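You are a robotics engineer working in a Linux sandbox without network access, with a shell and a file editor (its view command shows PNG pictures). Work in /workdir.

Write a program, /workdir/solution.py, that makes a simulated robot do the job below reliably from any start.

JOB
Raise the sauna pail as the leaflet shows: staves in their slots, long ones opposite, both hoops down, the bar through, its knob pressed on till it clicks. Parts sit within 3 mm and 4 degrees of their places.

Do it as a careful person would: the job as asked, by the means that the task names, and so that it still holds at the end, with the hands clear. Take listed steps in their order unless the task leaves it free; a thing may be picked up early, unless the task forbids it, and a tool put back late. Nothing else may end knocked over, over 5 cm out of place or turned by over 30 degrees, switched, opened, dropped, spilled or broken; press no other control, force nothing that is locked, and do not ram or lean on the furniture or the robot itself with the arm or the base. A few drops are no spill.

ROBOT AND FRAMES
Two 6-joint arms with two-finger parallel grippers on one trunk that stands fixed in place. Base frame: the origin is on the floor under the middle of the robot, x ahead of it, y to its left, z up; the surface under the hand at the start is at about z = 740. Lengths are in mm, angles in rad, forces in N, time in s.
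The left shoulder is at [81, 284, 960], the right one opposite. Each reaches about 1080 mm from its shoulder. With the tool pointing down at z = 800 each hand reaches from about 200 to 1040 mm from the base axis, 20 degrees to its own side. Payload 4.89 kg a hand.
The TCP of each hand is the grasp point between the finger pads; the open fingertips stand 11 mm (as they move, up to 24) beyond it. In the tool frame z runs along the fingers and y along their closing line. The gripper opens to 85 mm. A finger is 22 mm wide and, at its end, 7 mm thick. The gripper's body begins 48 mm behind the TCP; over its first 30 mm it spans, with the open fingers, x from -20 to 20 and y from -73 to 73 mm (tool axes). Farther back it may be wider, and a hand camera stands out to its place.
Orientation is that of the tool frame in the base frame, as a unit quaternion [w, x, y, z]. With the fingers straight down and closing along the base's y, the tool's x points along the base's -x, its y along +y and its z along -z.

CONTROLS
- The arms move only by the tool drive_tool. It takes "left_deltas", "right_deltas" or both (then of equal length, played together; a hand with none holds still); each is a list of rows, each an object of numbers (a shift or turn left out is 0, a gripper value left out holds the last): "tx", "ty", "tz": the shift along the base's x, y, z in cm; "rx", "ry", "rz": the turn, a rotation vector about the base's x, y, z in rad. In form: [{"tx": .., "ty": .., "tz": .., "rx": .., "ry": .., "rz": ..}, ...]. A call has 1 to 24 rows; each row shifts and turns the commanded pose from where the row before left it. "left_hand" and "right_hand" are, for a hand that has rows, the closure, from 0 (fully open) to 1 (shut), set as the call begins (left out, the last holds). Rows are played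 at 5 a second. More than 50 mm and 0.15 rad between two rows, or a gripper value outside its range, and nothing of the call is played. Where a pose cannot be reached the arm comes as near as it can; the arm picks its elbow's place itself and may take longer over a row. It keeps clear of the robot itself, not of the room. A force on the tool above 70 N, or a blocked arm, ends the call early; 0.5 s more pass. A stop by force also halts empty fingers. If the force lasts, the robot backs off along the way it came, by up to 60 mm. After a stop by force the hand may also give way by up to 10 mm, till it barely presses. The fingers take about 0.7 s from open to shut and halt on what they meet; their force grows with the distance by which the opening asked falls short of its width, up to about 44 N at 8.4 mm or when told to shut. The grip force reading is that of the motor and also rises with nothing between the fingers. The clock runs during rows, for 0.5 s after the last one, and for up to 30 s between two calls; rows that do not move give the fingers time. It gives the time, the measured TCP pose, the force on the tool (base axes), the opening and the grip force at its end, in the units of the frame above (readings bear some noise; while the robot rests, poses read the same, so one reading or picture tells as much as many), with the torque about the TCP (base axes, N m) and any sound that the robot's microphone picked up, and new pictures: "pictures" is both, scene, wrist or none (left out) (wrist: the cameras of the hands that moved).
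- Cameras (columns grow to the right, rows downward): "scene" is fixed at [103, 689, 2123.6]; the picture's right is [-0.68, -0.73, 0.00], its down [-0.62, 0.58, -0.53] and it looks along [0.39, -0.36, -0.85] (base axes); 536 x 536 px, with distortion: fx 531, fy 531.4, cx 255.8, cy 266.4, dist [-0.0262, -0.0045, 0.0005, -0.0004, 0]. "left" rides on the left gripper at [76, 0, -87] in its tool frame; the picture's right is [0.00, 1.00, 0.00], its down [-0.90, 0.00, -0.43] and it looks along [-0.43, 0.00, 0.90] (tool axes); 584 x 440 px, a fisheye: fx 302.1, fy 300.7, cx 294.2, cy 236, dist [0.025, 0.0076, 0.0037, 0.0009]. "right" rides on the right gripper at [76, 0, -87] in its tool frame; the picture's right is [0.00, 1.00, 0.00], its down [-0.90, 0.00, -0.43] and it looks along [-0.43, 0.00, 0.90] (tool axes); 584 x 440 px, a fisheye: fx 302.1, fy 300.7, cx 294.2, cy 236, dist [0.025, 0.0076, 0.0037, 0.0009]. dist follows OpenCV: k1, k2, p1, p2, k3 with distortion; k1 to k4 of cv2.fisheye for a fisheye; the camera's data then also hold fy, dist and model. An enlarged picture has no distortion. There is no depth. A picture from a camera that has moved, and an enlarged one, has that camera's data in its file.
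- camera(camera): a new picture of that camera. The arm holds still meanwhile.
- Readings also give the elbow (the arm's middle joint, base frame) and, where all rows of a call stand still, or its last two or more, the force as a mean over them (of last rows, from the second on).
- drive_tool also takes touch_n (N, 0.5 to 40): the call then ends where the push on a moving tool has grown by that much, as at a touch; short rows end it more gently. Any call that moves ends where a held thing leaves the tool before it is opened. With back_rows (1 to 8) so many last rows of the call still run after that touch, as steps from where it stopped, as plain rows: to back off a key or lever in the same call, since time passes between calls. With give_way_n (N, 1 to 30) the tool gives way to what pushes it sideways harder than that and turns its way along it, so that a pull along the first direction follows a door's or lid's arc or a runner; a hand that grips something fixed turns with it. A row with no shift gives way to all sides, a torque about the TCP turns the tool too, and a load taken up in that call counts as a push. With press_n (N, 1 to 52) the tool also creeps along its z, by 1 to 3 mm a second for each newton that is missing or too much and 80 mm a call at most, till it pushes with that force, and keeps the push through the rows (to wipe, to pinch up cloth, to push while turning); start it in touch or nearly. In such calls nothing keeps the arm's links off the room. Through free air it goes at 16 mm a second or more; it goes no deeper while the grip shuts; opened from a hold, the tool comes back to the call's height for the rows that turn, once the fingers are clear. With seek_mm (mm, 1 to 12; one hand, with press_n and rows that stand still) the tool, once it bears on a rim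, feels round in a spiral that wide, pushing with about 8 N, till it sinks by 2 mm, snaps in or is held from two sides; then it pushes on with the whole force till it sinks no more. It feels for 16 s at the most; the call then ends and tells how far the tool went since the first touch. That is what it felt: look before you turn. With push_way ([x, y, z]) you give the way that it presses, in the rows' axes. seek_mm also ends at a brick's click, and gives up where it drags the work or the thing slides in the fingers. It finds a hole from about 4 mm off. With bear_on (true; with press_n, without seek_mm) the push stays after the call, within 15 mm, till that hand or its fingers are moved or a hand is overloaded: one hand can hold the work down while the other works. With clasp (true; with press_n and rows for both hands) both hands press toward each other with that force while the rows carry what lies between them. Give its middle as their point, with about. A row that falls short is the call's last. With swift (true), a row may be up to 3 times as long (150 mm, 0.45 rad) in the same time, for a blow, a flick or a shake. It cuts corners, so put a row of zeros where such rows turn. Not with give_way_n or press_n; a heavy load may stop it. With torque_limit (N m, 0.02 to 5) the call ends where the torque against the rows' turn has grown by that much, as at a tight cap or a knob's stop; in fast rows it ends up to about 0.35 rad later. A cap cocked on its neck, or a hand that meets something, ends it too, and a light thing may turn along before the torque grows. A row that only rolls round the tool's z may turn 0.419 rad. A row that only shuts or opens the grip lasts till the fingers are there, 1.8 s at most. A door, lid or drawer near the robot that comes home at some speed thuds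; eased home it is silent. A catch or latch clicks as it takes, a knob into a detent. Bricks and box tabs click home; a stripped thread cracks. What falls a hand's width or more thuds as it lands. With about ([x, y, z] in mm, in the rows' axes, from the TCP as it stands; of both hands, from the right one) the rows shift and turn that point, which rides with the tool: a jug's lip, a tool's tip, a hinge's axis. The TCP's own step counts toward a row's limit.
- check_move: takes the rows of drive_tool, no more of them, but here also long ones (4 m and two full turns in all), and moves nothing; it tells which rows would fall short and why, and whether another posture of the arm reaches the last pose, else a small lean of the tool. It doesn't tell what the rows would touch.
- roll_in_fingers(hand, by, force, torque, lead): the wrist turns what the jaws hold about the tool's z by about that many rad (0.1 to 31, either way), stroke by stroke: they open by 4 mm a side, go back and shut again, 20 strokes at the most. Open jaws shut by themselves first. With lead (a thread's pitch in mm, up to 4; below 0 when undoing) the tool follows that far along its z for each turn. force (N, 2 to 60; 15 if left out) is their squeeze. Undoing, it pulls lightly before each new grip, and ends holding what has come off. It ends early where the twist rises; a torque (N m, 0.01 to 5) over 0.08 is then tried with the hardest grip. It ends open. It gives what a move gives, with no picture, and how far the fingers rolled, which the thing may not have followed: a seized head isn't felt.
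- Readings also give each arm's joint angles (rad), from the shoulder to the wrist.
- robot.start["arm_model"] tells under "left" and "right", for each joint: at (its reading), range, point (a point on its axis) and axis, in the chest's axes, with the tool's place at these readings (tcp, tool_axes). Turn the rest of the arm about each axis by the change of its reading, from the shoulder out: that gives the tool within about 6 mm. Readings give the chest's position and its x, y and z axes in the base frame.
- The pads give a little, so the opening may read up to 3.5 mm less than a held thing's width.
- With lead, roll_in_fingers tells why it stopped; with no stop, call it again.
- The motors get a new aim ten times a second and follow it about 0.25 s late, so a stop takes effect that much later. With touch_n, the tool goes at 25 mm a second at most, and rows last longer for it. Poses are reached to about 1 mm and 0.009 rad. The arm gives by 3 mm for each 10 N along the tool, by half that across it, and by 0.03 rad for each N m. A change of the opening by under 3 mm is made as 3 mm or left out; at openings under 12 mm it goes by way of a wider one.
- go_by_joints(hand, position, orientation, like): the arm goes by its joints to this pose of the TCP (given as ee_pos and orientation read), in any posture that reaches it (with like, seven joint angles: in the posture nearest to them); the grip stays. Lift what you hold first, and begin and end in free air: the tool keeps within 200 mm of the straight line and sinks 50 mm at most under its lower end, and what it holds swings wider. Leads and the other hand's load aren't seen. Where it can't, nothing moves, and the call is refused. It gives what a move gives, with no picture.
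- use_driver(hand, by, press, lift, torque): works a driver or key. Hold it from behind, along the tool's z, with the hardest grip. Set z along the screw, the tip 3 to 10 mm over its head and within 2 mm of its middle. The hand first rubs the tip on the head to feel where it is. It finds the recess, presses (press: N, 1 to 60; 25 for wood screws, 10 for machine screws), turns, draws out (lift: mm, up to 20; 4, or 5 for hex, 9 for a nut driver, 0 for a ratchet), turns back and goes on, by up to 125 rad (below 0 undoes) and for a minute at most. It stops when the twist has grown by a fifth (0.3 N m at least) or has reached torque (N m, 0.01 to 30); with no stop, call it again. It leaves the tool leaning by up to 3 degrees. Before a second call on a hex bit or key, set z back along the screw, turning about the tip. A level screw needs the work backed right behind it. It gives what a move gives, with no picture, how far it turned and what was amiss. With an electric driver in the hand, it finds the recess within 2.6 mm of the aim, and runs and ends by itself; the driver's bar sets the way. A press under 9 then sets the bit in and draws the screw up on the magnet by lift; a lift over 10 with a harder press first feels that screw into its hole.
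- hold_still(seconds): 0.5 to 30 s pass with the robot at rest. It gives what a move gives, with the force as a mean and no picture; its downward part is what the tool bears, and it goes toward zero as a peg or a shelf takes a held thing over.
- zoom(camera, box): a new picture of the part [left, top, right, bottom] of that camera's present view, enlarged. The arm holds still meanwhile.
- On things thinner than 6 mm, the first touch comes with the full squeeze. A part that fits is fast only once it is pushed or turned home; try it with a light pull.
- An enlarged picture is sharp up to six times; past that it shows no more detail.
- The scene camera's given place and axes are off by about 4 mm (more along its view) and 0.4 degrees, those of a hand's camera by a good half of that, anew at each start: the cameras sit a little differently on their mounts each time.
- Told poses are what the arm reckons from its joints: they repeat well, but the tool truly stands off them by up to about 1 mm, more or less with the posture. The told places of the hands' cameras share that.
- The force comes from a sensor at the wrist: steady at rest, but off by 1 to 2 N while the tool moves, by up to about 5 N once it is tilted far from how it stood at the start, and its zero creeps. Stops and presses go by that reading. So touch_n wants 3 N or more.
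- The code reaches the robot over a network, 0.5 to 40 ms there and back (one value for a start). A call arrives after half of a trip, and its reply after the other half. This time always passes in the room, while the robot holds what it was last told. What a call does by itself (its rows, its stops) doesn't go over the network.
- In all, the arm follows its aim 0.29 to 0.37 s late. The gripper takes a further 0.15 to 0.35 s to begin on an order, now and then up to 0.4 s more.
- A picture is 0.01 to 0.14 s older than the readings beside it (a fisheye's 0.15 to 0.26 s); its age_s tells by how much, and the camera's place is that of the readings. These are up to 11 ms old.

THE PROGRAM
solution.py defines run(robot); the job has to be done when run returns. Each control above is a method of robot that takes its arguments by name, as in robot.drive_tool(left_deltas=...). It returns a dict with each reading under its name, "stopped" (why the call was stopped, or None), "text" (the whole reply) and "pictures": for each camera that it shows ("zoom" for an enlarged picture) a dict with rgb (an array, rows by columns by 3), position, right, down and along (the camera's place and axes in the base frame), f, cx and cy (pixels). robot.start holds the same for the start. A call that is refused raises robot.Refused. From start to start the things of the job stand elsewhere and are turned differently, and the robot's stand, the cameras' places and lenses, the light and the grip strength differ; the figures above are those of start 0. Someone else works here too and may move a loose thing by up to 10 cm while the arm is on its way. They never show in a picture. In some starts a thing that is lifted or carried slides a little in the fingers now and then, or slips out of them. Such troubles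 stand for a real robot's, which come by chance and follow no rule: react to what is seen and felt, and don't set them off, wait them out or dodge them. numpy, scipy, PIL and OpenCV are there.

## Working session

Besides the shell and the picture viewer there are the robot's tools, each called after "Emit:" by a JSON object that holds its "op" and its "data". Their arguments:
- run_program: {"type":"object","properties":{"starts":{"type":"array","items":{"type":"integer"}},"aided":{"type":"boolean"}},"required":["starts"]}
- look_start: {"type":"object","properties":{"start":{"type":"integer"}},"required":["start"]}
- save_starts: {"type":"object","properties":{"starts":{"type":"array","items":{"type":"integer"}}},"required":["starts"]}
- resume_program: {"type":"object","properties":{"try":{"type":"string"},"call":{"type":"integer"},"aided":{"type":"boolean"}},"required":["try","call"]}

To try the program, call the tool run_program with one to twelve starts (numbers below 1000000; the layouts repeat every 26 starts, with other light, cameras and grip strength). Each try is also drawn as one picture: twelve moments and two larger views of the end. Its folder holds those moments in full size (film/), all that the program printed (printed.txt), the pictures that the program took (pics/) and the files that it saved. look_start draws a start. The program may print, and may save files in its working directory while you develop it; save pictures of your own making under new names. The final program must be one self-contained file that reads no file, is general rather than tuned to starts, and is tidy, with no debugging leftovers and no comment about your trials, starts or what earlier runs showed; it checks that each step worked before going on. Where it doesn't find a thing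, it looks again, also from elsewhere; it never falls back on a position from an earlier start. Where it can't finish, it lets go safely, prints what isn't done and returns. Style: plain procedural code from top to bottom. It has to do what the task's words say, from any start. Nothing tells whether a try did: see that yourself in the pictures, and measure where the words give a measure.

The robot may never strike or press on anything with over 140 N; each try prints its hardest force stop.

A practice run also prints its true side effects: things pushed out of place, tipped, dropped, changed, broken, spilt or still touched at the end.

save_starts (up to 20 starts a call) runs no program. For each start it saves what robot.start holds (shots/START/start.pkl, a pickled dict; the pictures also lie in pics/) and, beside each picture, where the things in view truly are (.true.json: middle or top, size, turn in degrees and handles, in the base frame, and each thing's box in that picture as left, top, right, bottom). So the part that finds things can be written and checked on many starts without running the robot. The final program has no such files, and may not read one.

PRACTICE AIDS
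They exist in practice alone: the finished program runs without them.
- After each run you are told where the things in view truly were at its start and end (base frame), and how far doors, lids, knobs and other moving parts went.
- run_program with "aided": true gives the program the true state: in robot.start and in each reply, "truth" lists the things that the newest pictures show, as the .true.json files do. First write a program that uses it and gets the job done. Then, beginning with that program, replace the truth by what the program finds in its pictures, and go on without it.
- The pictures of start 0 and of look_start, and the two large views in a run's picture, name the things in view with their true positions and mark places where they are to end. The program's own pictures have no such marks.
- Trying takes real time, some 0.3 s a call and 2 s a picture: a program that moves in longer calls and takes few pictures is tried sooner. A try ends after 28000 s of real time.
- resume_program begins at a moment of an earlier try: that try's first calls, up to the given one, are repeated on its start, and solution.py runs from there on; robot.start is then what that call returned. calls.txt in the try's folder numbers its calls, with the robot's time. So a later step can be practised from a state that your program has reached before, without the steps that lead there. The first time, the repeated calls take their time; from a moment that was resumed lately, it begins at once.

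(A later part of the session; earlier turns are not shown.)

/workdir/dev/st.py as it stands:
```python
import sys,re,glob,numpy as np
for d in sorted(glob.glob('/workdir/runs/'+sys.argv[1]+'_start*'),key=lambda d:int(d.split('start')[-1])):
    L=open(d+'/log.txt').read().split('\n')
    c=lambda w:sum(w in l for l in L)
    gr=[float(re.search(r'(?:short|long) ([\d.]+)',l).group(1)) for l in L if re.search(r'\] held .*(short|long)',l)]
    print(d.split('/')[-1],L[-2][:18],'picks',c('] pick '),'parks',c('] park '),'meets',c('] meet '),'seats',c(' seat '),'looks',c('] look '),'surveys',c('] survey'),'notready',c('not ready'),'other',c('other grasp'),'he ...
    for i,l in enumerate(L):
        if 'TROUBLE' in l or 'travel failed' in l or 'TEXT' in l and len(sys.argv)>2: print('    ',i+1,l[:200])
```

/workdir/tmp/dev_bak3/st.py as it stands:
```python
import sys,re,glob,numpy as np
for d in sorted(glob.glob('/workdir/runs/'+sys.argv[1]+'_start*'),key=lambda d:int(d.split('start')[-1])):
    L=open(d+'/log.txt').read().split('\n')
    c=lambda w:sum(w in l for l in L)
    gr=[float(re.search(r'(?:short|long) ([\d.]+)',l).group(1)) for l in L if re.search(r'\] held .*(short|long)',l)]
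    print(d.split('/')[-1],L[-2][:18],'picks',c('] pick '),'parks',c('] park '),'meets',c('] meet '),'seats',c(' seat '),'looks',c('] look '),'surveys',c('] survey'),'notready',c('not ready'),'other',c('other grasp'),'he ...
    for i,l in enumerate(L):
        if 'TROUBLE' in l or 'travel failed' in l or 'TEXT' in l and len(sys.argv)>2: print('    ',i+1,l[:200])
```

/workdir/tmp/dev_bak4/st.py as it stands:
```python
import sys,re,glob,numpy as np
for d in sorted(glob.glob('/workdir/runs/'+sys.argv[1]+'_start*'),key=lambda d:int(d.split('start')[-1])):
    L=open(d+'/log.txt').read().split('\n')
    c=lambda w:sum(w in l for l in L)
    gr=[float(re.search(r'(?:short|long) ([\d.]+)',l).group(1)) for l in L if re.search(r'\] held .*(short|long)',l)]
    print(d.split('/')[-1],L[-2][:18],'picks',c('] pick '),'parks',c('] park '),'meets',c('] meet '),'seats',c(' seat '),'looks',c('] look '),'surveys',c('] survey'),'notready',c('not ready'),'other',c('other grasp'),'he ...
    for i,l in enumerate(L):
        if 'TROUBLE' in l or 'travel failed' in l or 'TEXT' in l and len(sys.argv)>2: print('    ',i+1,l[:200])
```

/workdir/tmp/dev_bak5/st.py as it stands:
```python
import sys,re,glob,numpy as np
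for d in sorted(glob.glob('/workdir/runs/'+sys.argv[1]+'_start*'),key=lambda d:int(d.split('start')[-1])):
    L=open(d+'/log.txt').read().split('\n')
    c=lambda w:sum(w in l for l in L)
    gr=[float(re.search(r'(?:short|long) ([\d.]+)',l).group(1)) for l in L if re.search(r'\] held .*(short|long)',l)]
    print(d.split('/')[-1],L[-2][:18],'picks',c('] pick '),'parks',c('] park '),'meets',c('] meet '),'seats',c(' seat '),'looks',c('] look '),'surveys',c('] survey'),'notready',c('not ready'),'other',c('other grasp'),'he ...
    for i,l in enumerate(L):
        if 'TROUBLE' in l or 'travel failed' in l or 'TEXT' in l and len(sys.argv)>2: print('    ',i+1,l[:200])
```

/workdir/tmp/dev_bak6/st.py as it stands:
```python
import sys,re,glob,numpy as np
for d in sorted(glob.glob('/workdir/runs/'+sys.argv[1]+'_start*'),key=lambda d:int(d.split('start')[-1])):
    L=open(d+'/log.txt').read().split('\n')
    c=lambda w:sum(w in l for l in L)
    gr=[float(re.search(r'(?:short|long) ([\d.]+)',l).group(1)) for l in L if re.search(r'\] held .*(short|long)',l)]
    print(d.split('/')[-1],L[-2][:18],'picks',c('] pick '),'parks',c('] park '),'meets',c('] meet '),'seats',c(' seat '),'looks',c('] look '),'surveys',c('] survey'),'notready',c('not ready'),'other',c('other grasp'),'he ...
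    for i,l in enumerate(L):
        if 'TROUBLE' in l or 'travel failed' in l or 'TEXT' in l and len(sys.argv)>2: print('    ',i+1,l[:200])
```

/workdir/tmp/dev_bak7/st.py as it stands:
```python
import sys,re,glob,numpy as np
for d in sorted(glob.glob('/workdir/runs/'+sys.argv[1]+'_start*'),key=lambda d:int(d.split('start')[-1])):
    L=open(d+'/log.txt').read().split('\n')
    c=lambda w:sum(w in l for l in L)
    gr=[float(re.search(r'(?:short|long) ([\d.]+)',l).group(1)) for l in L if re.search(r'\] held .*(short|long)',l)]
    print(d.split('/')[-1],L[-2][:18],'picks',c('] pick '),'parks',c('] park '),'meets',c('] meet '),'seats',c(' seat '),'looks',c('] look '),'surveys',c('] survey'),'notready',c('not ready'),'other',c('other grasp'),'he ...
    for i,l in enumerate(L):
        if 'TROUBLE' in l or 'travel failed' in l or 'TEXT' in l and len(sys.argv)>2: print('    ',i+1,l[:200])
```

Emit:
{"op": "run_program", "data": {"starts": [62,63,64,65,66,67,68,69,70,71,72,73]}}

```text
start 62: the program ran to its end; ended at 1366 s after 916 calls; force stops 0; side effects: none; picture: runs/025_start62/film.png
truly, at the start (base frame, mm): long stave middle [951.0, -344.0, 747.0], turned 14.0 degrees; short stave middle [866.0, -370.0, 754.0], turned 171.0 degrees; short stave middle [729.0, -540.0, 747.0], turned -113.0 degrees; short stave middle [873.0, 236.0, 747.0], turned -87.0 degrees; short stave middle [716.0, -422.0, 747.0], turned 14.0 degrees; short stave middle [838.0, -122.0, 747.0], turned -12.0 degrees; short stave middle [531.0, -471.0, 747.0], turned 109.0 degrees; short stave middle [848.0, -290.0, 764.0], turned 0.0 degrees; long stave middle [638.0, 167.0, 747.0], turned 167.0 degrees; short stave middle [871.0, 438.0, 747.0],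 turned -50.0 degrees; short stave middle [964.0, 329.0, 747.0], turned -47.0 degrees; short stave middle [663.0, 152.0, 753.0], turned 133.0 degrees; short stave middle [583.0, 200.0, 764.0], turned -100.0 degrees; short stave middle [788.0, 526.0, 747.0], turned -43.0 degrees; short stave middle [905.0, -31.0, 747.0], turned -3.0 degrees; short stave middle [891.0, 475.0, 747.0], turned -144.0 degrees
truly, at the end (base frame, mm): long stave middle [710.0, -84.0, 845.0], turned -89.0 degrees; short stave middle [678.0, -78.0, 810.0], turned -112.0 degrees; short stave middle [788.0, -32.0, 810.0], turned -23.0 degrees; short stave middle [633.0, 32.0, 810.0], turned 157.0 degrees; short stave middle [651.0, 59.0, 810.0], turned 135.0 degrees; short stave middle [742.0, 77.0, 810.0], turned 68.0 degrees; short stave middle [770.0, -59.0, 810.0], turned -45.0 degrees; short stave middle [651.0, -60.0, 810.0], turned -135.0 degrees; long stave middle [710.0, 83.0, 846.0], turned 90.0 degrees; short stave middle [626.0, 0.0, 810.0], turned 180.0 degrees; short stave middle [678.0, 77.0, 810.0], turned 113.0 degrees; short stave middle [788.0, 32.0, 810.0], turned 21.0 degrees; short stave middle [742.0, -77.0, 810.0], turned -67.0 degrees; short stave middle [794.0, 0.0, 810.0], turned -1.0 degrees; short stave middle [769.0, 59.0, 810.0], turned 45.0 degrees; short stave middle [633.0, -32.0, 810.0], turned -157.0 degrees
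The pail is raised.

start 63: the program ran to its end; ended at 1431 s after 929 calls; force stops 0; side effects: none; picture: runs/025_start63/film.png
truly, at the start (base frame, mm): long stave middle [1019.0, -498.0, 747.0], turned 47.0 degrees; short stave middle [679.0, -502.0, 747.0], turned -3.0 degrees; short stave middle [891.0, -517.0, 747.0], turned -91.0 degrees; short stave middle [686.0, -288.0, 756.0], turned -177.0 degrees; short stave middle [1003.0, -287.0, 747.0], turned -138.0 degrees; short stave middle [604.0, -515.0, 747.0], turned -172.0 degrees; short stave middle [1038.0, -271.0, 747.0], turned -138.0 degrees; short stave middle [936.0, -222.0, 747.0], turned 161.0 degrees; long stave middle [838.0, 332.0, 769.0], turned 9.0 degrees; short stave middle [706.0, 483.0, 747.0], turned 77.0 degrees; short stave middle [970.0, 392.0, 747.0], turned -87.0 degrees; short stave middle [838.0, -193.0, 747.0], turned -91.0 degrees; short stave middle [643.0, 380.0, 747.0], turned 98.0 degrees; short stave middle [932.0, 232.0, 747.0], turned 10.0 degrees; short stave middle [757.0, 396.0, 747.0], turned -9.0 degrees; short stave middle [892.0, 89.0, 747.0], turned 103.0 degrees
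truly, at the end (base frame, mm): long stave middle [760.0, -134.0, 845.0], turned -90.0 degrees; short stave middle [819.0, 9.0, 810.0], turned 46.0 degrees; short stave middle [844.0, -50.0, 810.0], turned 0.0 degrees; short stave middle [792.0, 27.0, 810.0], turned 68.0 degrees; short stave middle [683.0, -82.0, 810.0], turned -157.0 degrees; short stave middle [837.0, -18.0, 810.0], turned 23.0 degrees; short stave middle [676.0, -50.0, 810.0], turned -180.0 degrees; short stave middle [682.0, -18.0, 810.0], turned 157.0 degrees; long stave middle [760.0, 33.0, 846.0], turned 90.0 degrees; short stave middle [700.0, 9.0, 810.0], turned 135.0 degrees; short stave middle [701.0, -110.0, 810.0], turned -135.0 degrees; short stave middle [792.0, -128.0, 810.0], turned -67.0 degrees; short stave middle [728.0, 27.0, 810.0], turned 112.0 degrees; short stave middle [819.0, -109.0, 810.0], turned -45.0 degrees; short stave middle [837.0, -82.0, 810.0], turned -22.0 degrees; short stave middle [728.0, -128.0, 810.0], turned -112.0 degrees
The pail is raised.

start 64: the program ran to its end; ended at 3213 s after 2938 calls; force stops 0; side effects: none; picture: runs/025_start64/film.png
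truly, at the start (base frame, mm): long stave middle [709.0, -587.0, 747.0], turned -139.0 degrees; short stave middle [642.0, -483.0, 747.0], turned -23.0 degrees; short stave middle [587.0, -599.0, 747.0], turned -108.0 degrees; short stave middle [946.0, -460.0, 747.0], turned 180.0 degrees; short stave middle [877.0, -431.0, 747.0], turned -172.0 degrees; short stave middle [590.0, -647.0, 747.0], turned -7.0 degrees; short stave middle [525.0, -480.0, 747.0], turned 14.0 degrees; short stave middle [888.0, -143.0, 747.0], turned -169.0 degrees; long stave middle [857.0, 379.0, 747.0], turned -139.0 degrees; short stave middle [679.0, 340.0, 756.0], turned -37.0 degrees; short stave middle [964.0, 220.0, 747.0], turned -131.0 degrees; short stave middle [765.0, 36.0, 747.0], turned 82.0 degrees; short stave middle [891.0, 49.0, 747.0], turned -17.0 degrees; short stave middle [775.0, 407.0, 747.0], turned -81.0 degrees; short stave middle [658.0, 378.0, 747.0], turned 143.0 degrees; short stave middle [971.0, 337.0, 747.0], turned -97.0 degrees
truly, at the end (base frame, mm): long stave middle [709.0, -182.0, 846.0], turned -90.0 degrees; short stave middle [632.0, -132.0, 811.0], turned -159.0 degrees; short stave middle [634.0, -68.0, 811.0], turned 157.0 degrees; short stave middle [652.0, -41.0, 811.0], turned 134.0 degrees; short stave middle [680.0, -24.0, 811.0], turned 112.0 degrees; short stave middle [677.0, -177.0, 811.0], turned -112.0 degrees; short stave middle [627.0, -100.0, 811.0], turned 179.0 degrees; short stave middle [743.0, -24.0, 811.0], turned 67.0 degrees; long stave middle [712.0, -18.0, 846.0], turned 89.0 degrees; short stave middle [741.0, -176.0, 811.0], turned -68.0 degrees; short stave middle [787.0, -133.0, 811.0], turned -24.0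 degrees; short stave middle [770.0, -42.0, 811.0], turned 45.0 degrees; short stave middle [789.0, -69.0, 811.0], turned 23.0 degrees; short stave middle [768.0, -159.0, 811.0], turned -46.0 degrees; short stave middle [650.0, -159.0, 811.0], turned -135.0 degrees; short stave middle [794.0, -101.0, 811.0], turned 0.0 degrees
Stopped, as the wide hoop wasn't found. Not done: wide hoop, narrow hoop, bar, knob, whole pail.

start 65: the program ran to its end; ended at 1560 s after 1013 calls; force stops 0; side effects: none; picture: runs/025_start65/film.png
truly, at the start (base frame, mm): long stave middle [940.0, -245.0, 747.0], turned -14.0 degrees; short stave middle [701.0, -469.0, 747.0], turned -66.0 degrees; short stave middle [870.0, -44.0, 753.0], turned -88.0 degrees; short stave middle [861.0, -451.0, 747.0], turned 160.0 degrees; short stave middle [904.0, -130.0, 763.0], turned 0.0 degrees; short stave middle [721.0, -414.0, 747.0], turned 85.0 degrees; short stave middle [556.0, -77.0, 747.0], turned -82.0 degrees; short stave middle [907.0, 53.0, 747.0], turned -14.0 degrees; long stave middle [848.0, 275.0, 768.0], turned -17.0 degrees; short stave middle [708.0, 486.0, 747.0], turned -128.0 degrees; short stave middle [712.0, 285.0, 747.0], turned 80.0 degrees; short stave middle [622.0, 225.0, 747.0], turned -123.0 degrees; short stave middle [738.0, 558.0, 747.0], turned 83.0 degrees; short stave middle [901.0, 179.0, 747.0], turned 177.0 degrees; short stave middle [943.0, 413.0, 747.0], turned 33.0 degrees; short stave middle [731.0, 216.0, 747.0], turned -15.0 degrees
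truly, at the end (base frame, mm): long stave middle [760.0, 133.0, 845.0], turned 90.0 degrees; short stave middle [728.0, -28.0, 810.0], turned -112.0 degrees; short stave middle [792.0, 127.0, 810.0], turned 67.0 degrees; short stave middle [700.0, 108.0, 810.0], turned 135.0 degrees; short stave middle [819.0, -10.0, 810.0], turned -45.0 degrees; short stave middle [701.0, -10.0, 810.0], turned -135.0 degrees; short stave middle [844.0, 49.0, 810.0], turned 0.0 degrees; short stave middle [837.0, 81.0, 810.0], turned 23.0 degrees; long stave middle [760.0, -34.0, 845.0], turned -90.0 degrees; short stave middle [683.0, 17.0, 810.0], turned -157.0 degrees; short stave middle [838.0, 17.0, 810.0], turned -22.0 degrees; short stave middle [819.0, 109.0, 810.0], turned 45.0 degrees; short stave middle [682.0, 81.0, 810.0], turned 157.0 degrees; short stave middle [792.0, -28.0, 810.0], turned -67.0 degrees; short stave middle [676.0, 49.0, 810.0], turned -180.0 degrees; short stave middle [727.0, 127.0, 810.0], turned 113.0 degrees
The pail is raised.

start 66: the program ran to its end; ended at 1448 s after 972 calls; force stops 0; side effects: none; picture: runs/025_start66/film.png
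truly, at the start (base frame, mm): long stave middle [840.0, -52.0, 755.0], turned -141.0 degrees; short stave middle [661.0, -396.0, 747.0], turned 6.0 degrees; short stave middle [642.0, -508.0, 747.0], turned -170.0 degrees; short stave middle [859.0, 14.0, 747.0], turned 38.0 degrees; short stave middle [952.0, -433.0, 747.0], turned -119.0 degrees; short stave middle [928.0, -3.0, 747.0], turned -97.0 degrees; short stave middle [878.0, -199.0, 747.0], turned -156.0 degrees; short stave middle [889.0, -388.0, 747.0], turned 175.0 degrees; long stave middle [901.0, 444.0, 747.0], turned 110.0 degrees; short stave middle [908.0, 358.0, 747.0], turned -144.0 degrees; short stave middle [648.0, 209.0, 766.0], turned 165.0 degrees; short stave middle [862.0, 75.0, 747.0], turned -140.0 degrees; short stave middle [638.0, 447.0, 758.0], turned -48.0 degrees; short stave middle [915.0, 280.0, 747.0], turned 159.0 degrees; short stave middle [738.0, 439.0, 801.0], turned 38.0 degrees; short stave middle [616.0, 462.0, 747.0], turned 131.0 degrees
truly, at the end (base frame, mm): long stave middle [710.0, 84.0, 845.0], turned 90.0 degrees; short stave middle [794.0, 0.0, 810.0], turned 0.0 degrees; short stave middle [678.0, 77.0, 810.0], turned 113.0 degrees; short stave middle [769.0, 59.0, 810.0], turned 46.0 degrees; short stave middle [651.0, 59.0, 810.0], turned 135.0 degrees; short stave middle [626.0, 0.0, 810.0], turned 180.0 degrees; short stave middle [787.0, 32.0, 810.0], turned 23.0 degrees; short stave middle [633.0, 32.0, 810.0], turned 157.0 degrees; long stave middle [711.0, -84.0, 845.0], turned -90.0 degrees; short stave middle [679.0, -78.0, 810.0], turned -112.0 degrees; short stave middle [742.0, 77.0, 810.0], turned 68.0 degrees; short stave middle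 [769.0, -59.0, 810.0], turned -45.0 degrees; short stave middle [743.0, -78.0, 810.0], turned -67.0 degrees; short stave middle [651.0, -60.0, 810.0], turned -135.0 degrees; short stave middle [633.0, -32.0, 810.0], turned -157.0 degrees; short stave middle [788.0, -32.0, 810.0], turned -22.0 degrees
The pail is raised.

start 67: the program ran to its end; ended at 1495 s after 952 calls; force stops 0; side effects: none; picture: runs/025_start67/film.png
truly, at the start (base frame, mm): long stave middle [658.0, -376.0, 765.0], turned -173.0 degrees; short stave middle [906.0, -152.0, 747.0], turned -138.0 degrees; short stave middle [665.0, -420.0, 748.0], turned -98.0 degrees; short stave middle [936.0, -291.0, 747.0], turned -164.0 degrees; short stave middle [952.0, -433.0, 747.0], turned 169.0 degrees; short stave middle [898.0, -550.0, 755.0], turned 140.0 degrees; short stave middle [629.0, -418.0, 763.0], turned -150.0 degrees; short stave middle [936.0, -574.0, 747.0], turned -39.0 degrees; long stave middle [982.0, 362.0, 747.0], turned 144.0 degrees; short stave middle [959.0, 237.0, 756.0], turned -162.0 degrees; short stave middle [933.0, 60.0, 747.0], turned -171.0 degrees; short stave middle [630.0, 407.0, 747.0], turned 57.0 degrees; short stave middle [821.0, 87.0, 747.0], turned -93.0 degrees; short stave middle [834.0, 387.0, 801.0], turned 53.0 degrees; short stave middle [757.0, 450.0, 747.0], turned -169.0 degrees; short stave middle [805.0, 141.0, 808.0], turned 180.0 degrees
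truly, at the end (base frame, mm): long stave middle [760.0, -134.0, 846.0], turned -90.0 degrees; short stave middle [793.0, 27.0, 810.0], turned 67.0 degrees; short stave middle [701.0, 9.0, 810.0], turned 135.0 degrees; short stave middle [728.0, -128.0, 810.0], turned -113.0 degrees; short stave middle [701.0, -109.0, 810.0], turned -135.0 degrees; short stave middle [844.0, -50.0, 810.0], turned 0.0 degrees; short stave middle [728.0, 27.0, 810.0], turned 112.0 degrees; short stave middle [683.0, -18.0, 810.0], turned 157.0 degrees; long stave middle [760.0, 34.0, 845.0], turned 90.0 degrees; short stave middle [682.0, -82.0, 810.0], turned -158.0 degrees; short stave middle [819.0, 9.0, 810.0], turned 45.0 degrees; short stave middle [837.0, -82.0, 810.0], turned -23.0 degrees; short stave middle [819.0, -110.0, 810.0], turned -45.0 degrees; short stave middle [676.0, -50.0, 810.0], turned 180.0 degrees; short stave middle [792.0, -128.0, 810.0], turned -67.0 degrees; short stave middle [838.0, -18.0, 810.0], turned 23.0 degrees
The pail is raised.

start 68: the program ran to its end; ended at 1730 s after 1093 calls; force stops 0; side effects: none; picture: runs/025_start68/film.png
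truly, at the start (base frame, mm): long stave middle [960.0, -259.0, 753.0], turned 119.0 degrees; short stave middle [994.0, -303.0, 747.0], turned -23.0 degrees; short stave middle [772.0, -138.0, 747.0], turned 98.0 degrees; short stave middle [854.0, -34.0, 747.0], turned -49.0 degrees; short stave middle [636.0, -459.0, 747.0], turned -155.0 degrees; short stave middle [551.0, -486.0, 747.0], turned 43.0 degrees; short stave middle [704.0, -223.0, 747.0], turned -11.0 degrees; short stave middle [516.0, -508.0, 756.0], turned -137.0 degrees; long stave middle [877.0, 278.0, 747.0], turned 50.0 degrees; short stave middle [684.0, 397.0, 747.0], turned 159.0 degrees; short stave middle [755.0, 512.0, 747.0], turned -72.0 degrees; short stave middle [832.0, 63.0, 747.0], turned -111.0 degrees; short stave middle [927.0, 445.0, 747.0], turned -142.0 degrees; short stave middle [773.0, 173.0, 769.0], turned -67.0 degrees; short stave middle [489.0, 36.0, 747.0], turned 8.0 degrees; short stave middle [606.0, 421.0, 747.0], turned 173.0 degrees
truly, at the end (base frame, mm): long stave middle [711.0, -85.0, 846.0], turned -90.0 degrees; short stave middle [651.0, -61.0, 810.0], turned -135.0 degrees; short stave middle [770.0, 58.0, 810.0], turned 45.0 degrees; short stave middle [788.0, 31.0, 810.0], turned 23.0 degrees; short stave middle [788.0, -34.0, 810.0], turned -23.0 degrees; short stave middle [633.0, 31.0, 810.0], turned 157.0 degrees; short stave middle [626.0, -1.0, 810.0], turned 180.0 degrees; short stave middle [651.0, 58.0, 810.0], turned 135.0 degrees; long stave middle [710.0, 82.0, 846.0], turned 90.0 degrees; short stave middle [678.0, 76.0, 810.0], turned 112.0 degrees; short stave middle [770.0, -61.0, 810.0], turned -46.0 degrees; short stave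 middle [743.0, -79.0, 810.0], turned -68.0 degrees; short stave middle [678.0, -79.0, 810.0], turned -112.0 degrees; short stave middle [743.0, 76.0, 810.0], turned 67.0 degrees; short stave middle [633.0, -33.0, 810.0], turned -158.0 degrees; short stave middle [794.0, -1.0, 810.0], turned 0.0 degrees
The pail is raised.

start 69: the program ran to its end; ended at 1560 s after 1038 calls; force stops 0; side effects: none; picture: runs/025_start69/film.png
truly, at the start (base frame, mm): long stave middle [766.0, -537.0, 747.0], turned -45.0 degrees; short stave middle [663.0, -507.0, 747.0], turned -93.0 degrees; short stave middle [867.0, -89.0, 747.0], turned -37.0 degrees; short stave middle [505.0, -221.0, 747.0], turned -60.0 degrees; short stave middle [705.0, -393.0, 747.0], turned -93.0 degrees; short stave middle [651.0, -210.0, 756.0], turned 62.0 degrees; short stave middle [877.0, -399.0, 747.0], turned 21.0 degrees; short stave middle [612.0, -429.0, 747.0], turned 107.0 degrees; long stave middle [881.0, 392.0, 756.0], turned -78.0 degrees; short stave middle [911.0, 226.0, 747.0], turned -121.0 degrees; short stave middle [962.0, 449.0, 747.0], turned 12.0 degrees; short stave middle [530.0, 336.0, 747.0], turned 30.0 degrees; short stave middle [842.0, 442.0, 747.0], turned 102.0 degrees; short stave middle [864.0, 278.0, 747.0], turned 4.0 degrees; short stave middle [698.0, 120.0, 749.0], turned -90.0 degrees; short stave middle [692.0, 363.0, 747.0], turned 178.0 degrees
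truly, at the end (base frame, mm): long stave middle [710.0, -134.0, 846.0], turned -90.0 degrees; short stave middle [794.0, -50.0, 810.0], turned 0.0 degrees; short stave middle [742.0, 27.0, 810.0], turned 68.0 degrees; short stave middle [678.0, 27.0, 810.0], turned 113.0 degrees; short stave middle [651.0, -110.0, 810.0], turned -134.0 degrees; short stave middle [787.0, -18.0, 810.0], turned 23.0 degrees; short stave middle [651.0, 9.0, 810.0], turned 135.0 degrees; short stave middle [633.0, -19.0, 810.0], turned 157.0 degrees; long stave middle [710.0, 33.0, 846.0], turned 90.0 degrees; short stave middle [678.0, -128.0, 810.0], turned -112.0 degrees; short stave middle [788.0, -82.0, 810.0], turned -22.0 degrees; short stave middle [742.0, -128.0, 810.0], turned -67.0 degrees; short stave middle [770.0, -110.0, 810.0], turned -45.0 degrees; short stave middle [626.0, -51.0, 810.0], turned 179.0 degrees; short stave middle [769.0, 9.0, 810.0], turned 45.0 degrees; short stave middle [633.0, -83.0, 810.0], turned -158.0 degrees
The pail is raised.

start 70: the program ran to its end; ended at 1574 s after 1067 calls; force stops 1, the hardest at 87 N; side effects: none; picture: runs/025_start70/film.png
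truly, at the start (base frame, mm): long stave middle [661.0, -422.0, 747.0], turned -179.0 degrees; short stave middle [906.0, -365.0, 747.0], turned 13.0 degrees; short stave middle [579.0, -419.0, 747.0], turned 173.0 degrees; short stave middle [863.0, -33.0, 747.0], turned -41.0 degrees; short stave middle [896.0, -234.0, 747.0], turned -82.0 degrees; short stave middle [517.0, -433.0, 747.0], turned 162.0 degrees; short stave middle [857.0, -99.0, 747.0], turned -50.0 degrees; short stave middle [888.0, -429.0, 753.0], turned -167.0 degrees; long stave middle [728.0, 549.0, 747.0], turned -69.0 degrees; short stave middle [708.0, 497.0, 747.0], turned -154.0 degrees; short stave middle [858.0, 23.0, 756.0], turned -48.0 degrees; short stave middle [610.0, 135.0, 747.0], turned -151.0 degrees; short stave middle [656.0, 162.0, 747.0], turned 15.0 degrees; short stave middle [812.0, 181.0, 769.0], turned -25.0 degrees; short stave middle [919.0, 397.0, 747.0], turned -38.0 degrees; short stave middle [942.0, 326.0, 747.0], turned -8.0 degrees
truly, at the end (base frame, mm): long stave middle [710.0, -85.0, 845.0], turned -90.0 degrees; short stave middle [678.0, -79.0, 810.0], turned -112.0 degrees; short stave middle [678.0, 76.0, 810.0], turned 112.0 degrees; short stave middle [788.0, 31.0, 810.0], turned 23.0 degrees; short stave middle [794.0, -1.0, 810.0], turned 1.0 degrees; short stave middle [651.0, 58.0, 810.0], turned 135.0 degrees; short stave middle [769.0, -61.0, 810.0], turned -45.0 degrees; short stave middle [632.0, -33.0, 810.0], turned -157.0 degrees; long stave middle [710.0, 83.0, 845.0], turned 91.0 degrees; short stave middle [632.0, 31.0, 810.0], turned 157.0 degrees; short stave middle [770.0, 58.0, 810.0], turned 45.0 degrees; short stave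 middle [742.0, -79.0, 810.0], turned -68.0 degrees; short stave middle [788.0, -34.0, 810.0], turned -22.0 degrees; short stave middle [742.0, 76.0, 810.0], turned 67.0 degrees; short stave middle [651.0, -61.0, 810.0], turned -134.0 degrees; short stave middle [626.0, -1.0, 810.0], turned 179.0 degrees
The pail is raised.

start 71: the program ran to its end; ended at 1495 s after 948 calls; force stops 0; side effects: none; picture: runs/025_start71/film.png
truly, at the start (base frame, mm): long stave middle [932.0, -402.0, 747.0], turned 153.0 degrees; short stave middle [856.0, -104.0, 752.0], turned 180.0 degrees; short stave middle [893.0, -491.0, 760.0], turned 167.0 degrees; short stave middle [874.0, -217.0, 747.0], turned -170.0 degrees; short stave middle [639.0, -529.0, 747.0], turned -69.0 degrees; short stave middle [869.0, -449.0, 747.0], turned -175.0 degrees; short stave middle [806.0, -595.0, 747.0], turned -112.0 degrees; short stave middle [735.0, -237.0, 747.0], turned -72.0 degrees; long stave middle [669.0, 338.0, 747.0], turned -57.0 degrees; short stave middle [615.0, 54.0, 747.0], turned -108.0 degrees; short stave middle [920.0, 390.0, 754.0], turned 20.0 degrees; short stave middle [622.0, 141.0, 764.0], turned -73.0 degrees; short stave middle [804.0, 6.0, 759.0], turned 51.0 degrees; short stave middle [847.0, 372.0, 747.0], turned 122.0 degrees; short stave middle [673.0, 427.0, 747.0], turned -118.0 degrees; short stave middle [702.0, 81.0, 747.0], turned 171.0 degrees
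truly, at the end (base frame, mm): long stave middle [710.0, -185.0, 846.0], turned -90.0 degrees; short stave middle [743.0, -23.0, 810.0], turned 68.0 degrees; short stave middle [651.0, -41.0, 810.0], turned 135.0 degrees; short stave middle [769.0, -41.0, 810.0], turned 45.0 degrees; short stave middle [678.0, -23.0, 811.0], turned 112.0 degrees; short stave middle [633.0, -133.0, 810.0], turned -158.0 degrees; short stave middle [678.0, -178.0, 810.0], turned -112.0 degrees; short stave middle [794.0, -100.0, 810.0], turned -1.0 degrees; long stave middle [710.0, -16.0, 845.0], turned 90.0 degrees; short stave middle [788.0, -68.0, 810.0], turned 23.0 degrees; short stave middle [626.0, -100.0, 810.0], turned 179.0 degrees; short stave middle [769.0, -159.0, 810.0], turned -45.0 degrees; short stave middle [633.0, -68.0, 810.0], turned 157.0 degrees; short stave middle [788.0, -132.0, 810.0], turned -23.0 degrees; short stave middle [651.0, -160.0, 810.0], turned -135.0 degrees; short stave middle [742.0, -178.0, 810.0], turned -68.0 degrees
The pail is raised.

start 72: the program ran to its end; ended at 1558 s after 1032 calls; force stops 0; side effects: none; picture: runs/025_start72/film.png
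truly, at the start (base frame, mm): long stave middle [800.0, -629.0, 747.0], turned 156.0 degrees; short stave middle [873.0, -365.0, 747.0], turned -154.0 degrees; short stave middle [955.0, -491.0, 747.0], turned -63.0 degrees; short stave middle [912.0, -441.0, 749.0], turned -93.0 degrees; short stave middle [615.0, -519.0, 747.0], turned 129.0 degrees; short stave middle [655.0, -541.0, 747.0], turned 121.0 degrees; short stave middle [555.0, -650.0, 747.0], turned 82.0 degrees; short stave middle [869.0, -58.0, 747.0], turned -152.0 degrees; long stave middle [997.0, 261.0, 747.0], turned 7.0 degrees; short stave middle [919.0, 117.0, 747.0], turned -145.0 degrees; short stave middle [846.0, -124.0, 756.0], turned -173.0 degrees; short stave middle [624.0, 37.0, 747.0], turned 124.0 degrees; short stave middle [877.0, 308.0, 747.0], turned -110.0 degrees; short stave middle [817.0, -8.0, 756.0], turned 113.0 degrees; short stave middle [945.0, 216.0, 747.0], turned -178.0 degrees; short stave middle [993.0, 151.0, 747.0], turned 113.0 degrees
truly, at the end (base frame, mm): long stave middle [710.0, -66.0, 845.0], turned 90.0 degrees; short stave middle [794.0, -150.0, 810.0], turned 0.0 degrees; short stave middle [626.0, -150.0, 810.0], turned 180.0 degrees; short stave middle [651.0, -91.0, 810.0], turned 134.0 degrees; short stave middle [633.0, -182.0, 810.0], turned -158.0 degrees; short stave middle [651.0, -210.0, 810.0], turned -136.0 degrees; short stave middle [678.0, -73.0, 810.0], turned 111.0 degrees; short stave middle [742.0, -73.0, 810.0], turned 67.0 degrees; long stave middle [710.0, -234.0, 845.0], turned -90.0 degrees; short stave middle [678.0, -228.0, 810.0], turned -113.0 degrees; short stave middle [769.0, -91.0, 810.0], turned 44.0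 degrees; short stave middle [742.0, -228.0, 810.0], turned -66.0 degrees; short stave middle [787.0, -118.0, 810.0], turned 22.0 degrees; short stave middle [769.0, -209.0, 810.0], turned -44.0 degrees; short stave middle [787.0, -183.0, 810.0], turned -23.0 degrees; short stave middle [633.0, -118.0, 810.0], turned 157.0 degrees
The pail is raised.

start 73: the program ran to its end; ended at 1392 s after 923 calls; force stops 0; side effects: none; picture: runs/025_start73/film.png
truly, at the start (base frame, mm): long stave middle [539.0, -428.0, 747.0], turned 40.0 degrees; short stave middle [716.0, -214.0, 751.0], turned 58.0 degrees; short stave middle [888.0, -514.0, 747.0], turned 116.0 degrees; short stave middle [866.0, -44.0, 747.0], turned -145.0 degrees; short stave middle [657.0, -447.0, 747.0], turned -179.0 degrees; short stave middle [552.0, -490.0, 747.0], turned 47.0 degrees; short stave middle [713.0, -445.0, 747.0], turned 1.0 degrees; short stave middle [869.0, -269.0, 747.0], turned 165.0 degrees; long stave middle [889.0, 394.0, 747.0], turned -95.0 degrees; short stave middle [658.0, 171.0, 747.0], turned -59.0 degrees; short stave middle [862.0, 71.0, 747.0], turned -169.0 degrees; short stave middle [793.0, 128.0, 769.0], turned -176.0 degrees; short stave middle [887.0, 208.0, 747.0], turned -43.0 degrees; short stave middle [903.0, 318.0, 747.0], turned 58.0 degrees; short stave middle [964.0, 199.0, 747.0], turned 10.0 degrees; short stave middle [588.0, 71.0, 747.0], turned -109.0 degrees
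truly, at the end (base frame, mm): long stave middle [710.0, -134.0, 846.0], turned -90.0 degrees; short stave middle [788.0, -82.0, 810.0], turned -23.0 degrees; short stave middle [633.0, -18.0, 810.0], turned 158.0 degrees; short stave middle [743.0, 27.0, 810.0], turned 67.0 degrees; short stave middle [651.0, -109.0, 810.0], turned -134.0 degrees; short stave middle [651.0, 9.0, 810.0], turned 135.0 degrees; short stave middle [626.0, -50.0, 810.0], turned 179.0 degrees; short stave middle [632.0, -82.0, 810.0], turned -157.0 degrees; long stave middle [710.0, 34.0, 846.0], turned 90.0 degrees; short stave middle [770.0, -109.0, 810.0], turned -45.0 degrees; short stave middle [788.0, -18.0, 810.0], turned 22.0 degrees; short stave middle [742.0, -128.0, 810.0], turned -68.0 degrees; short stave middle [678.0, 27.0, 810.0], turned 112.0 degrees; short stave middle [794.0, -50.0, 810.0], turned -1.0 degrees; short stave middle [678.0, -127.0, 810.0], turned -112.0 degrees; short stave middle [769.0, 9.0, 810.0], turned 45.0 degrees
The pail is raised.
```

```bash
cd /workdir; python3 dev/st.py 025 | cut -c1-250; sed -n '/=== wide/,$p' runs/025_start64/log.txt | cut -c1-220 | head -50
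```

```text
025_start62 [1365.8|1808| 127] picks 21 parks 1 meets 18 seats 16 looks 17 surveys 1 notready 0 other 0 heldgrade min/med 0.7 0.785
025_start63 [1430.9|1963| 129] picks 20 parks 0 meets 19 seats 16 looks 18 surveys 1 notready 0 other 1 heldgrade min/med 0.46 0.78
     139 [ 582.7| 870|  86] TROUBLE the second hand didn't get hold of the stave
025_start64 [3213.2|4392| 495] picks 19 parks 1 meets 17 seats 21 looks 20 surveys 33 notready 0 other 0 heldgrade min/med 0.63 0.78
     161 [ 644.8| 920|  94] TROUBLE the part isn't where it was
     196 [ 785.8|1063| 101] TROUBLE the arms found no way
     275 [1067.9|1396| 114] TROUBLE a stave didn't go into its slot
     343 [1436.4|1882| 169] TROUBLE the wide hoop wasn't found
     373 [1654.3|2166| 206] TROUBLE the wide hoop wasn't found
     407 [1888.7|2493| 252] TROUBLE the wide hoop wasn't found
     437 [2073.6|2725| 280] TROUBLE the wide hoop wasn't found
     471 [2309.6|3053| 322] TROUBLE the wide hoop wasn't found
     501 [2532.4|3366| 363] TROUBLE the wide hoop wasn't found
     535 [2768.6|3717| 412] TROUBLE the wide hoop wasn't found
     565 [2965.1|4003| 447] TROUBLE the wide hoop wasn't found
     599 [3204.1|4386| 495] TROUBLE the wide hoop wasn't found
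025_start65 [1560.1|2094| 137] picks 22 parks 1 meets 22 seats 16 looks 18 surveys 1 notready 0 other 0 heldgrade min/med 0.67 0.81
     141 [ 585.5| 858|  88] TROUBLE the stave sits otherwise in the hand than it has to
     218 [ 912.2|1217| 105] TROUBLE the stave sits otherwise in the hand than it has to
     367 [1439.7|1863| 131] TROUBLE the part slipped out of the right hand
025_start66 [1448.0|1908| 130] picks 21 parks 0 meets 17 seats 16 looks 19 surveys 1 notready 0 other 0 heldgrade min/med 0.67 0.79
     202 [ 795.5|1101|  96] TROUBLE the part didn't stay in the fingers
025_start67 [1495.2|2015| 124] picks 22 parks 1 meets 20 seats 16 looks 18 surveys 1 notready 0 other 0 heldgrade min/med 0.69 0.815
     213 [ 925.2|1271|  98] TROUBLE the part isn't where it was
025_start68 [1729.5|2333| 151] picks 22 parks 1 meets 18 seats 16 looks 21 surveys 1 notready 0 other 0 heldgrade min/med 0.63 0.78
     92 [ 365.3| 642|  75] TROUBLE the part didn't stay in the fingers
     181 [ 796.9|1092| 107] TROUBLE the stave sits otherwise in the hand than it has to
025_start69 [1559.5|2025| 152] picks 25 parks 3 meets 16 seats 16 looks 24 surveys 1 notready 0 other 0 heldgrade min/med 0.65 0.8
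     41 [ 117.0| 404|  57] TROUBLE the fingers met something on their way down
     239 [ 991.0|1349| 119] TROUBLE the part didn't stay in the fingers
025_start70 [1573.7|2100| 141] picks 23 parks 1 meets 20 seats 16 looks 22 surveys 1 notready 0 other 0 heldgrade min/med 0.61 0.79
     45 [ 137.6| 419|  57] TROUBLE the stave sits otherwise in the hand than it has to
     85 [ 298.7| 589|  68] TROUBLE the part didn't stay in the fingers
     109 [ 411.7| 703|  82] TROUBLE the stave sits otherwise in the hand than it has to
     181 [ 718.9|1016|  97] TROUBLE the part didn't stay in the fingers
025_start71 [1494.8|2010| 140] picks 23 parks 3 meets 18 seats 16 looks 19 surveys 1 notready 0 other 0 heldgrade min/med 0.72 0.8
025_start72 [1557.9|2040| 149] picks 24 parks 1 meets 17 seats 16 looks 23 surveys 1 notready 0 other 0 heldgrade min/med 0.7 0.815
     117 [ 446.1| 730|  80] TROUBLE the part slipped out of the left hand
     205 [ 843.0|1162| 107] TROUBLE the part didn't stay in the fingers
     271 [1149.8|1513| 128] TROUBLE the part didn't stay in the fingers
025_start73 [1392.2|1900| 123] picks 21 parks 1 meets 16 seats 16 looks 17 surveys 1 notready 0 other 0 heldgrade min/med 0.67 0.8
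[1170.1|1520| 122] === wide calls 750
[1178.6|1527| 122] thing wide 0.91 (array([587.75, 145.61, 740.27]), array([ 0., -0.,  1.])) [0.91 0.91 0.  ] 217
[1178.6|1527| 122] pick left wide [587.77 145.61 752.77] 0.9 (array([-0.,  0., -1.]), array([-0.98,  0.2 ,  0.  ])) 26.5
[1183.0|1531| 122]    check view 220 0.89 [-0.47 -0.27  0.42]
[1188.8|1535| 122]    shut 5.2 [-0.1 -1.5  0.6]
[1191.4|1537| 123] bring wide left 0.6 [658.36 -22.25 899.27] [ 0. -0. -1.] [0.46 0.68 1.28 1.96 1.57 1.04]
[1195.0|1543| 123] held left left views 221 wide 0.77 [0.08 0.39 1.54] [ 0.92 -0.04 -0.  ] w 5.2 [0.8]
[1197.7|1545| 123]    down 184.0 0.0 [ -0.26   1.51 183.48] [ 0.3 -1.5 -0.2] [0.25 0.08 0.04] 770
[1197.7|1545| 123]       trim [ 0.26 -1.51  0.  ] [ 0.3 -1.5 -0.2]
[1198.7|1546| 123]       trim [-0.24 -0.41  0.  ] [ 0.3 -1.4 -0.3]
[1200.4|1548| 123]    down 159.0 0.0 [  0.45   0.21 158.78] [ 0.1 -1.4 -0.6] [0.24 0.06 0.03] 772
[1200.4|1548| 123]       trim [-0.45 -0.21  0.  ] [ 0.1 -1.4 -0.6]
[1202.8|1550| 123]    down 119.0 0.0 [  0.35   0.01 119.08] [ 0.  -1.6 -0.3] [0.27 0.05 0.03] 773
[1202.8|1550| 123]       trim [-0.35 -0.01  0.  ] [ 0.  -1.6 -0.3]
[1204.3|1552| 123]    down 99.51219489298147 0.0 [ 0.15  0.41 99.78] [ 0.2 -1.6 -0.2] [0.26 0.05 0.03] 774
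[1217.8|1565| 123] hoop wide views 223 [(0.43, 0), (0.29, 13), (0.23, 25), (0.34, 45), (0.39, 52), (0.31, 75), (0.27, 99), (0.32, 124), (0.38, 126), (0.33, 144), (0.38, 177)] [ 0.    0.    1.   -0.18 -0.18 -0.35]
[1217.8|1565| 123] === wide calls 784
[1272.4|1650| 130] easel 0.64 [242.  -64.  -23.9] 0.03489949670250097
[1272.4|1650| 130] survey 0 views 227 []
[1272.4|1653| 132] thing bar 0.75 (array([535.73,  -0.22, 760.24]), array([-0.  , -1.  ,  0.01])) [0.75 0.67 0.39 0.37] 227
[1272.4|1657| 135] thing knob 0.76 (array([ 866.3 , -534.11,  742.04]), array([-0.06, -0.  ,  1.  ])) [0.76 0.65 0.62 0.61] 227
[1272.4|1658| 136] thing wide 0.46 (array([ 604.2 , -343.42,  738.28]), array([-0.02,  0.03,  1.  ])) [0.46 0.  ] 227
[1272.4|1660| 137] thing narrow 0.74 (array([ 600.62, -345.27,  739.49]), array([-0.01, -0.01,  1.  ])) [0.74 0.27 0.  ] 227
[1289.4|1673| 137] thing wide 0.45 (array([ 602.35, -345.73,  739.52]), array([-0.04,  0.01,  1.  ])) [0.45 0.  ] 281
[1289.4|1674| 138] thing wide 0.27 (array([ 718.53, -106.5 ,  807.37]), array([ 0.57, -0.36,  0.74])) [0.33 0.27 0.24 0.23] 281
[1319.0|1716| 142] easel 0.64 [242.  -56.  -23.9] 0.03489949670250097
[1319.0|1716| 142] survey 0 views 284 []
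[1319.0|1718| 144] thing bar 0.73 (array([535.16,  -0.49, 757.96]), array([-0.01, -1.  , -0.  ])) [0.73 0.57 0.49 0.49] 284
[1319.0|1720| 145] thing knob 0.69 (array([ 867.43, -535.87,  739.93]), array([-0.07,  0.09,  0.99])) [0.69 0.6  0.59 0.58] 284
[1319.0|1721| 145] thing wide 0.44 (array([ 602.56, -347.76,  740.79]), array([0.01, 0.03, 1.  ])) [0.44 0.39 0.  ] 284
[1319.0|1721| 146] thing narrow 0.64 (array([ 600.99, -344.54,  739.44]), array([ 0.01, -0.  ,  1.  ])) [0.64 0.3  0.  ] 284
[1331.8|1732| 146] thing wide 0.46 (array([ 602.2 , -346.11,  740.12]), array([-0.04,  0.02,  1.  ])) [0.46 0.18 0.  ] 308
[1331.8|1733| 147] thing wide 0.28 (array([ 716.82, -107.76,  802.59]), array([ 0.62, -0.24,  0.75])) [0.32 0.31 0.29 0.28] 308
[1392.0|1813| 154] easel 0.63 [240.  -60.  -23.9] 0.03489949670250097
[1392.0|1813| 154] survey 0 views 311 []
[1392.0|1816| 156] thing bar 0.76 (array([535.79,  -0.29, 760.63]), array([-0.01, -1.  , -0.  ])) [0.76 0.72 0.44 0.37] 311
[1392.0|1818| 158] thing knob 0.77 (array([ 866.26, -534.32,  741.03]), array([-0.04,  0.02,  1.  ])) [0.77 0.65 0.61 0.61] 311
[1392.0|1820| 159] thing wide 0.43 (array([ 604.95, -345.9 ,  740.7 ]), array([0.  , 0.02, 1.  ])) [0.43 0.32 0.  ] 311
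[1392.0|1821| 160] thing narrow 0.71 (array([ 601.11, -344.8 ,  739.68]), array([-0.01, -0.01,  1.  ])) [0.71 0.  ] 311
[1408.5|1834| 161] thing wide 0.45 (array([ 601.63, -346.27,  741.22]), array([-0.02,  0.03,  1.  ])) [0.45 0.  ] 365
[1408.5|1835| 162] thing wide 0.23 (array([721.22,  55.95, 833.71]), array([ 0.99, -0.08,  0.09])) [0.31 0.27 0.27 0.23] 365
[1436.4|1877| 165] easel 0.67 [242.  -62.  -23.9] 0.03489949670250097
[1436.4|1877| 165] survey 0 views 368 []
[1436.4|1879| 167] thing bar 0.8 (array([535.41,  -0.28, 758.48]), array([-0., -1.,  0.])) [0.8  0.6  0.53 0.51] 368
[1436.4|1880| 168] thing knob 0.67 (array([ 868.03, -536.3 ,  740.2 ]), array([-0.17,  0.07,  0.98])) [0.67 0.62 0.58 0.57] 368
[1436.4|1881| 168] thing wide 0.4 (array([ 710.59, -103.96,  741.21]), array([ 0.02, -0.01,  1.  ])) [0.43 0.4  0.  ] 368
[1436.4|1882| 169] thing narrow 0.68 (array([ 600.34, -344.5 ,  738.86]), array([-0., -0.,  1.])) [0.68 0.36 0.  ] 368
[1436.4|1882| 169] TROUBLE the wide hoop wasn't found
[1444.1|1886| 169] === wide calls 1038
[1456.1|1899| 169] hoop wide views 392 [(0.4, -1), (0.3, 13), (0.28, 31), (0.3, 51), (0.39, 52), (0.31, 76), (0.27, 96), (0.32, 123), (0.37, 126), (0.33, 144), (0.35, 174)] [ 0.    0.01  1.   -0.27 -0.26 -0.7 ]
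```

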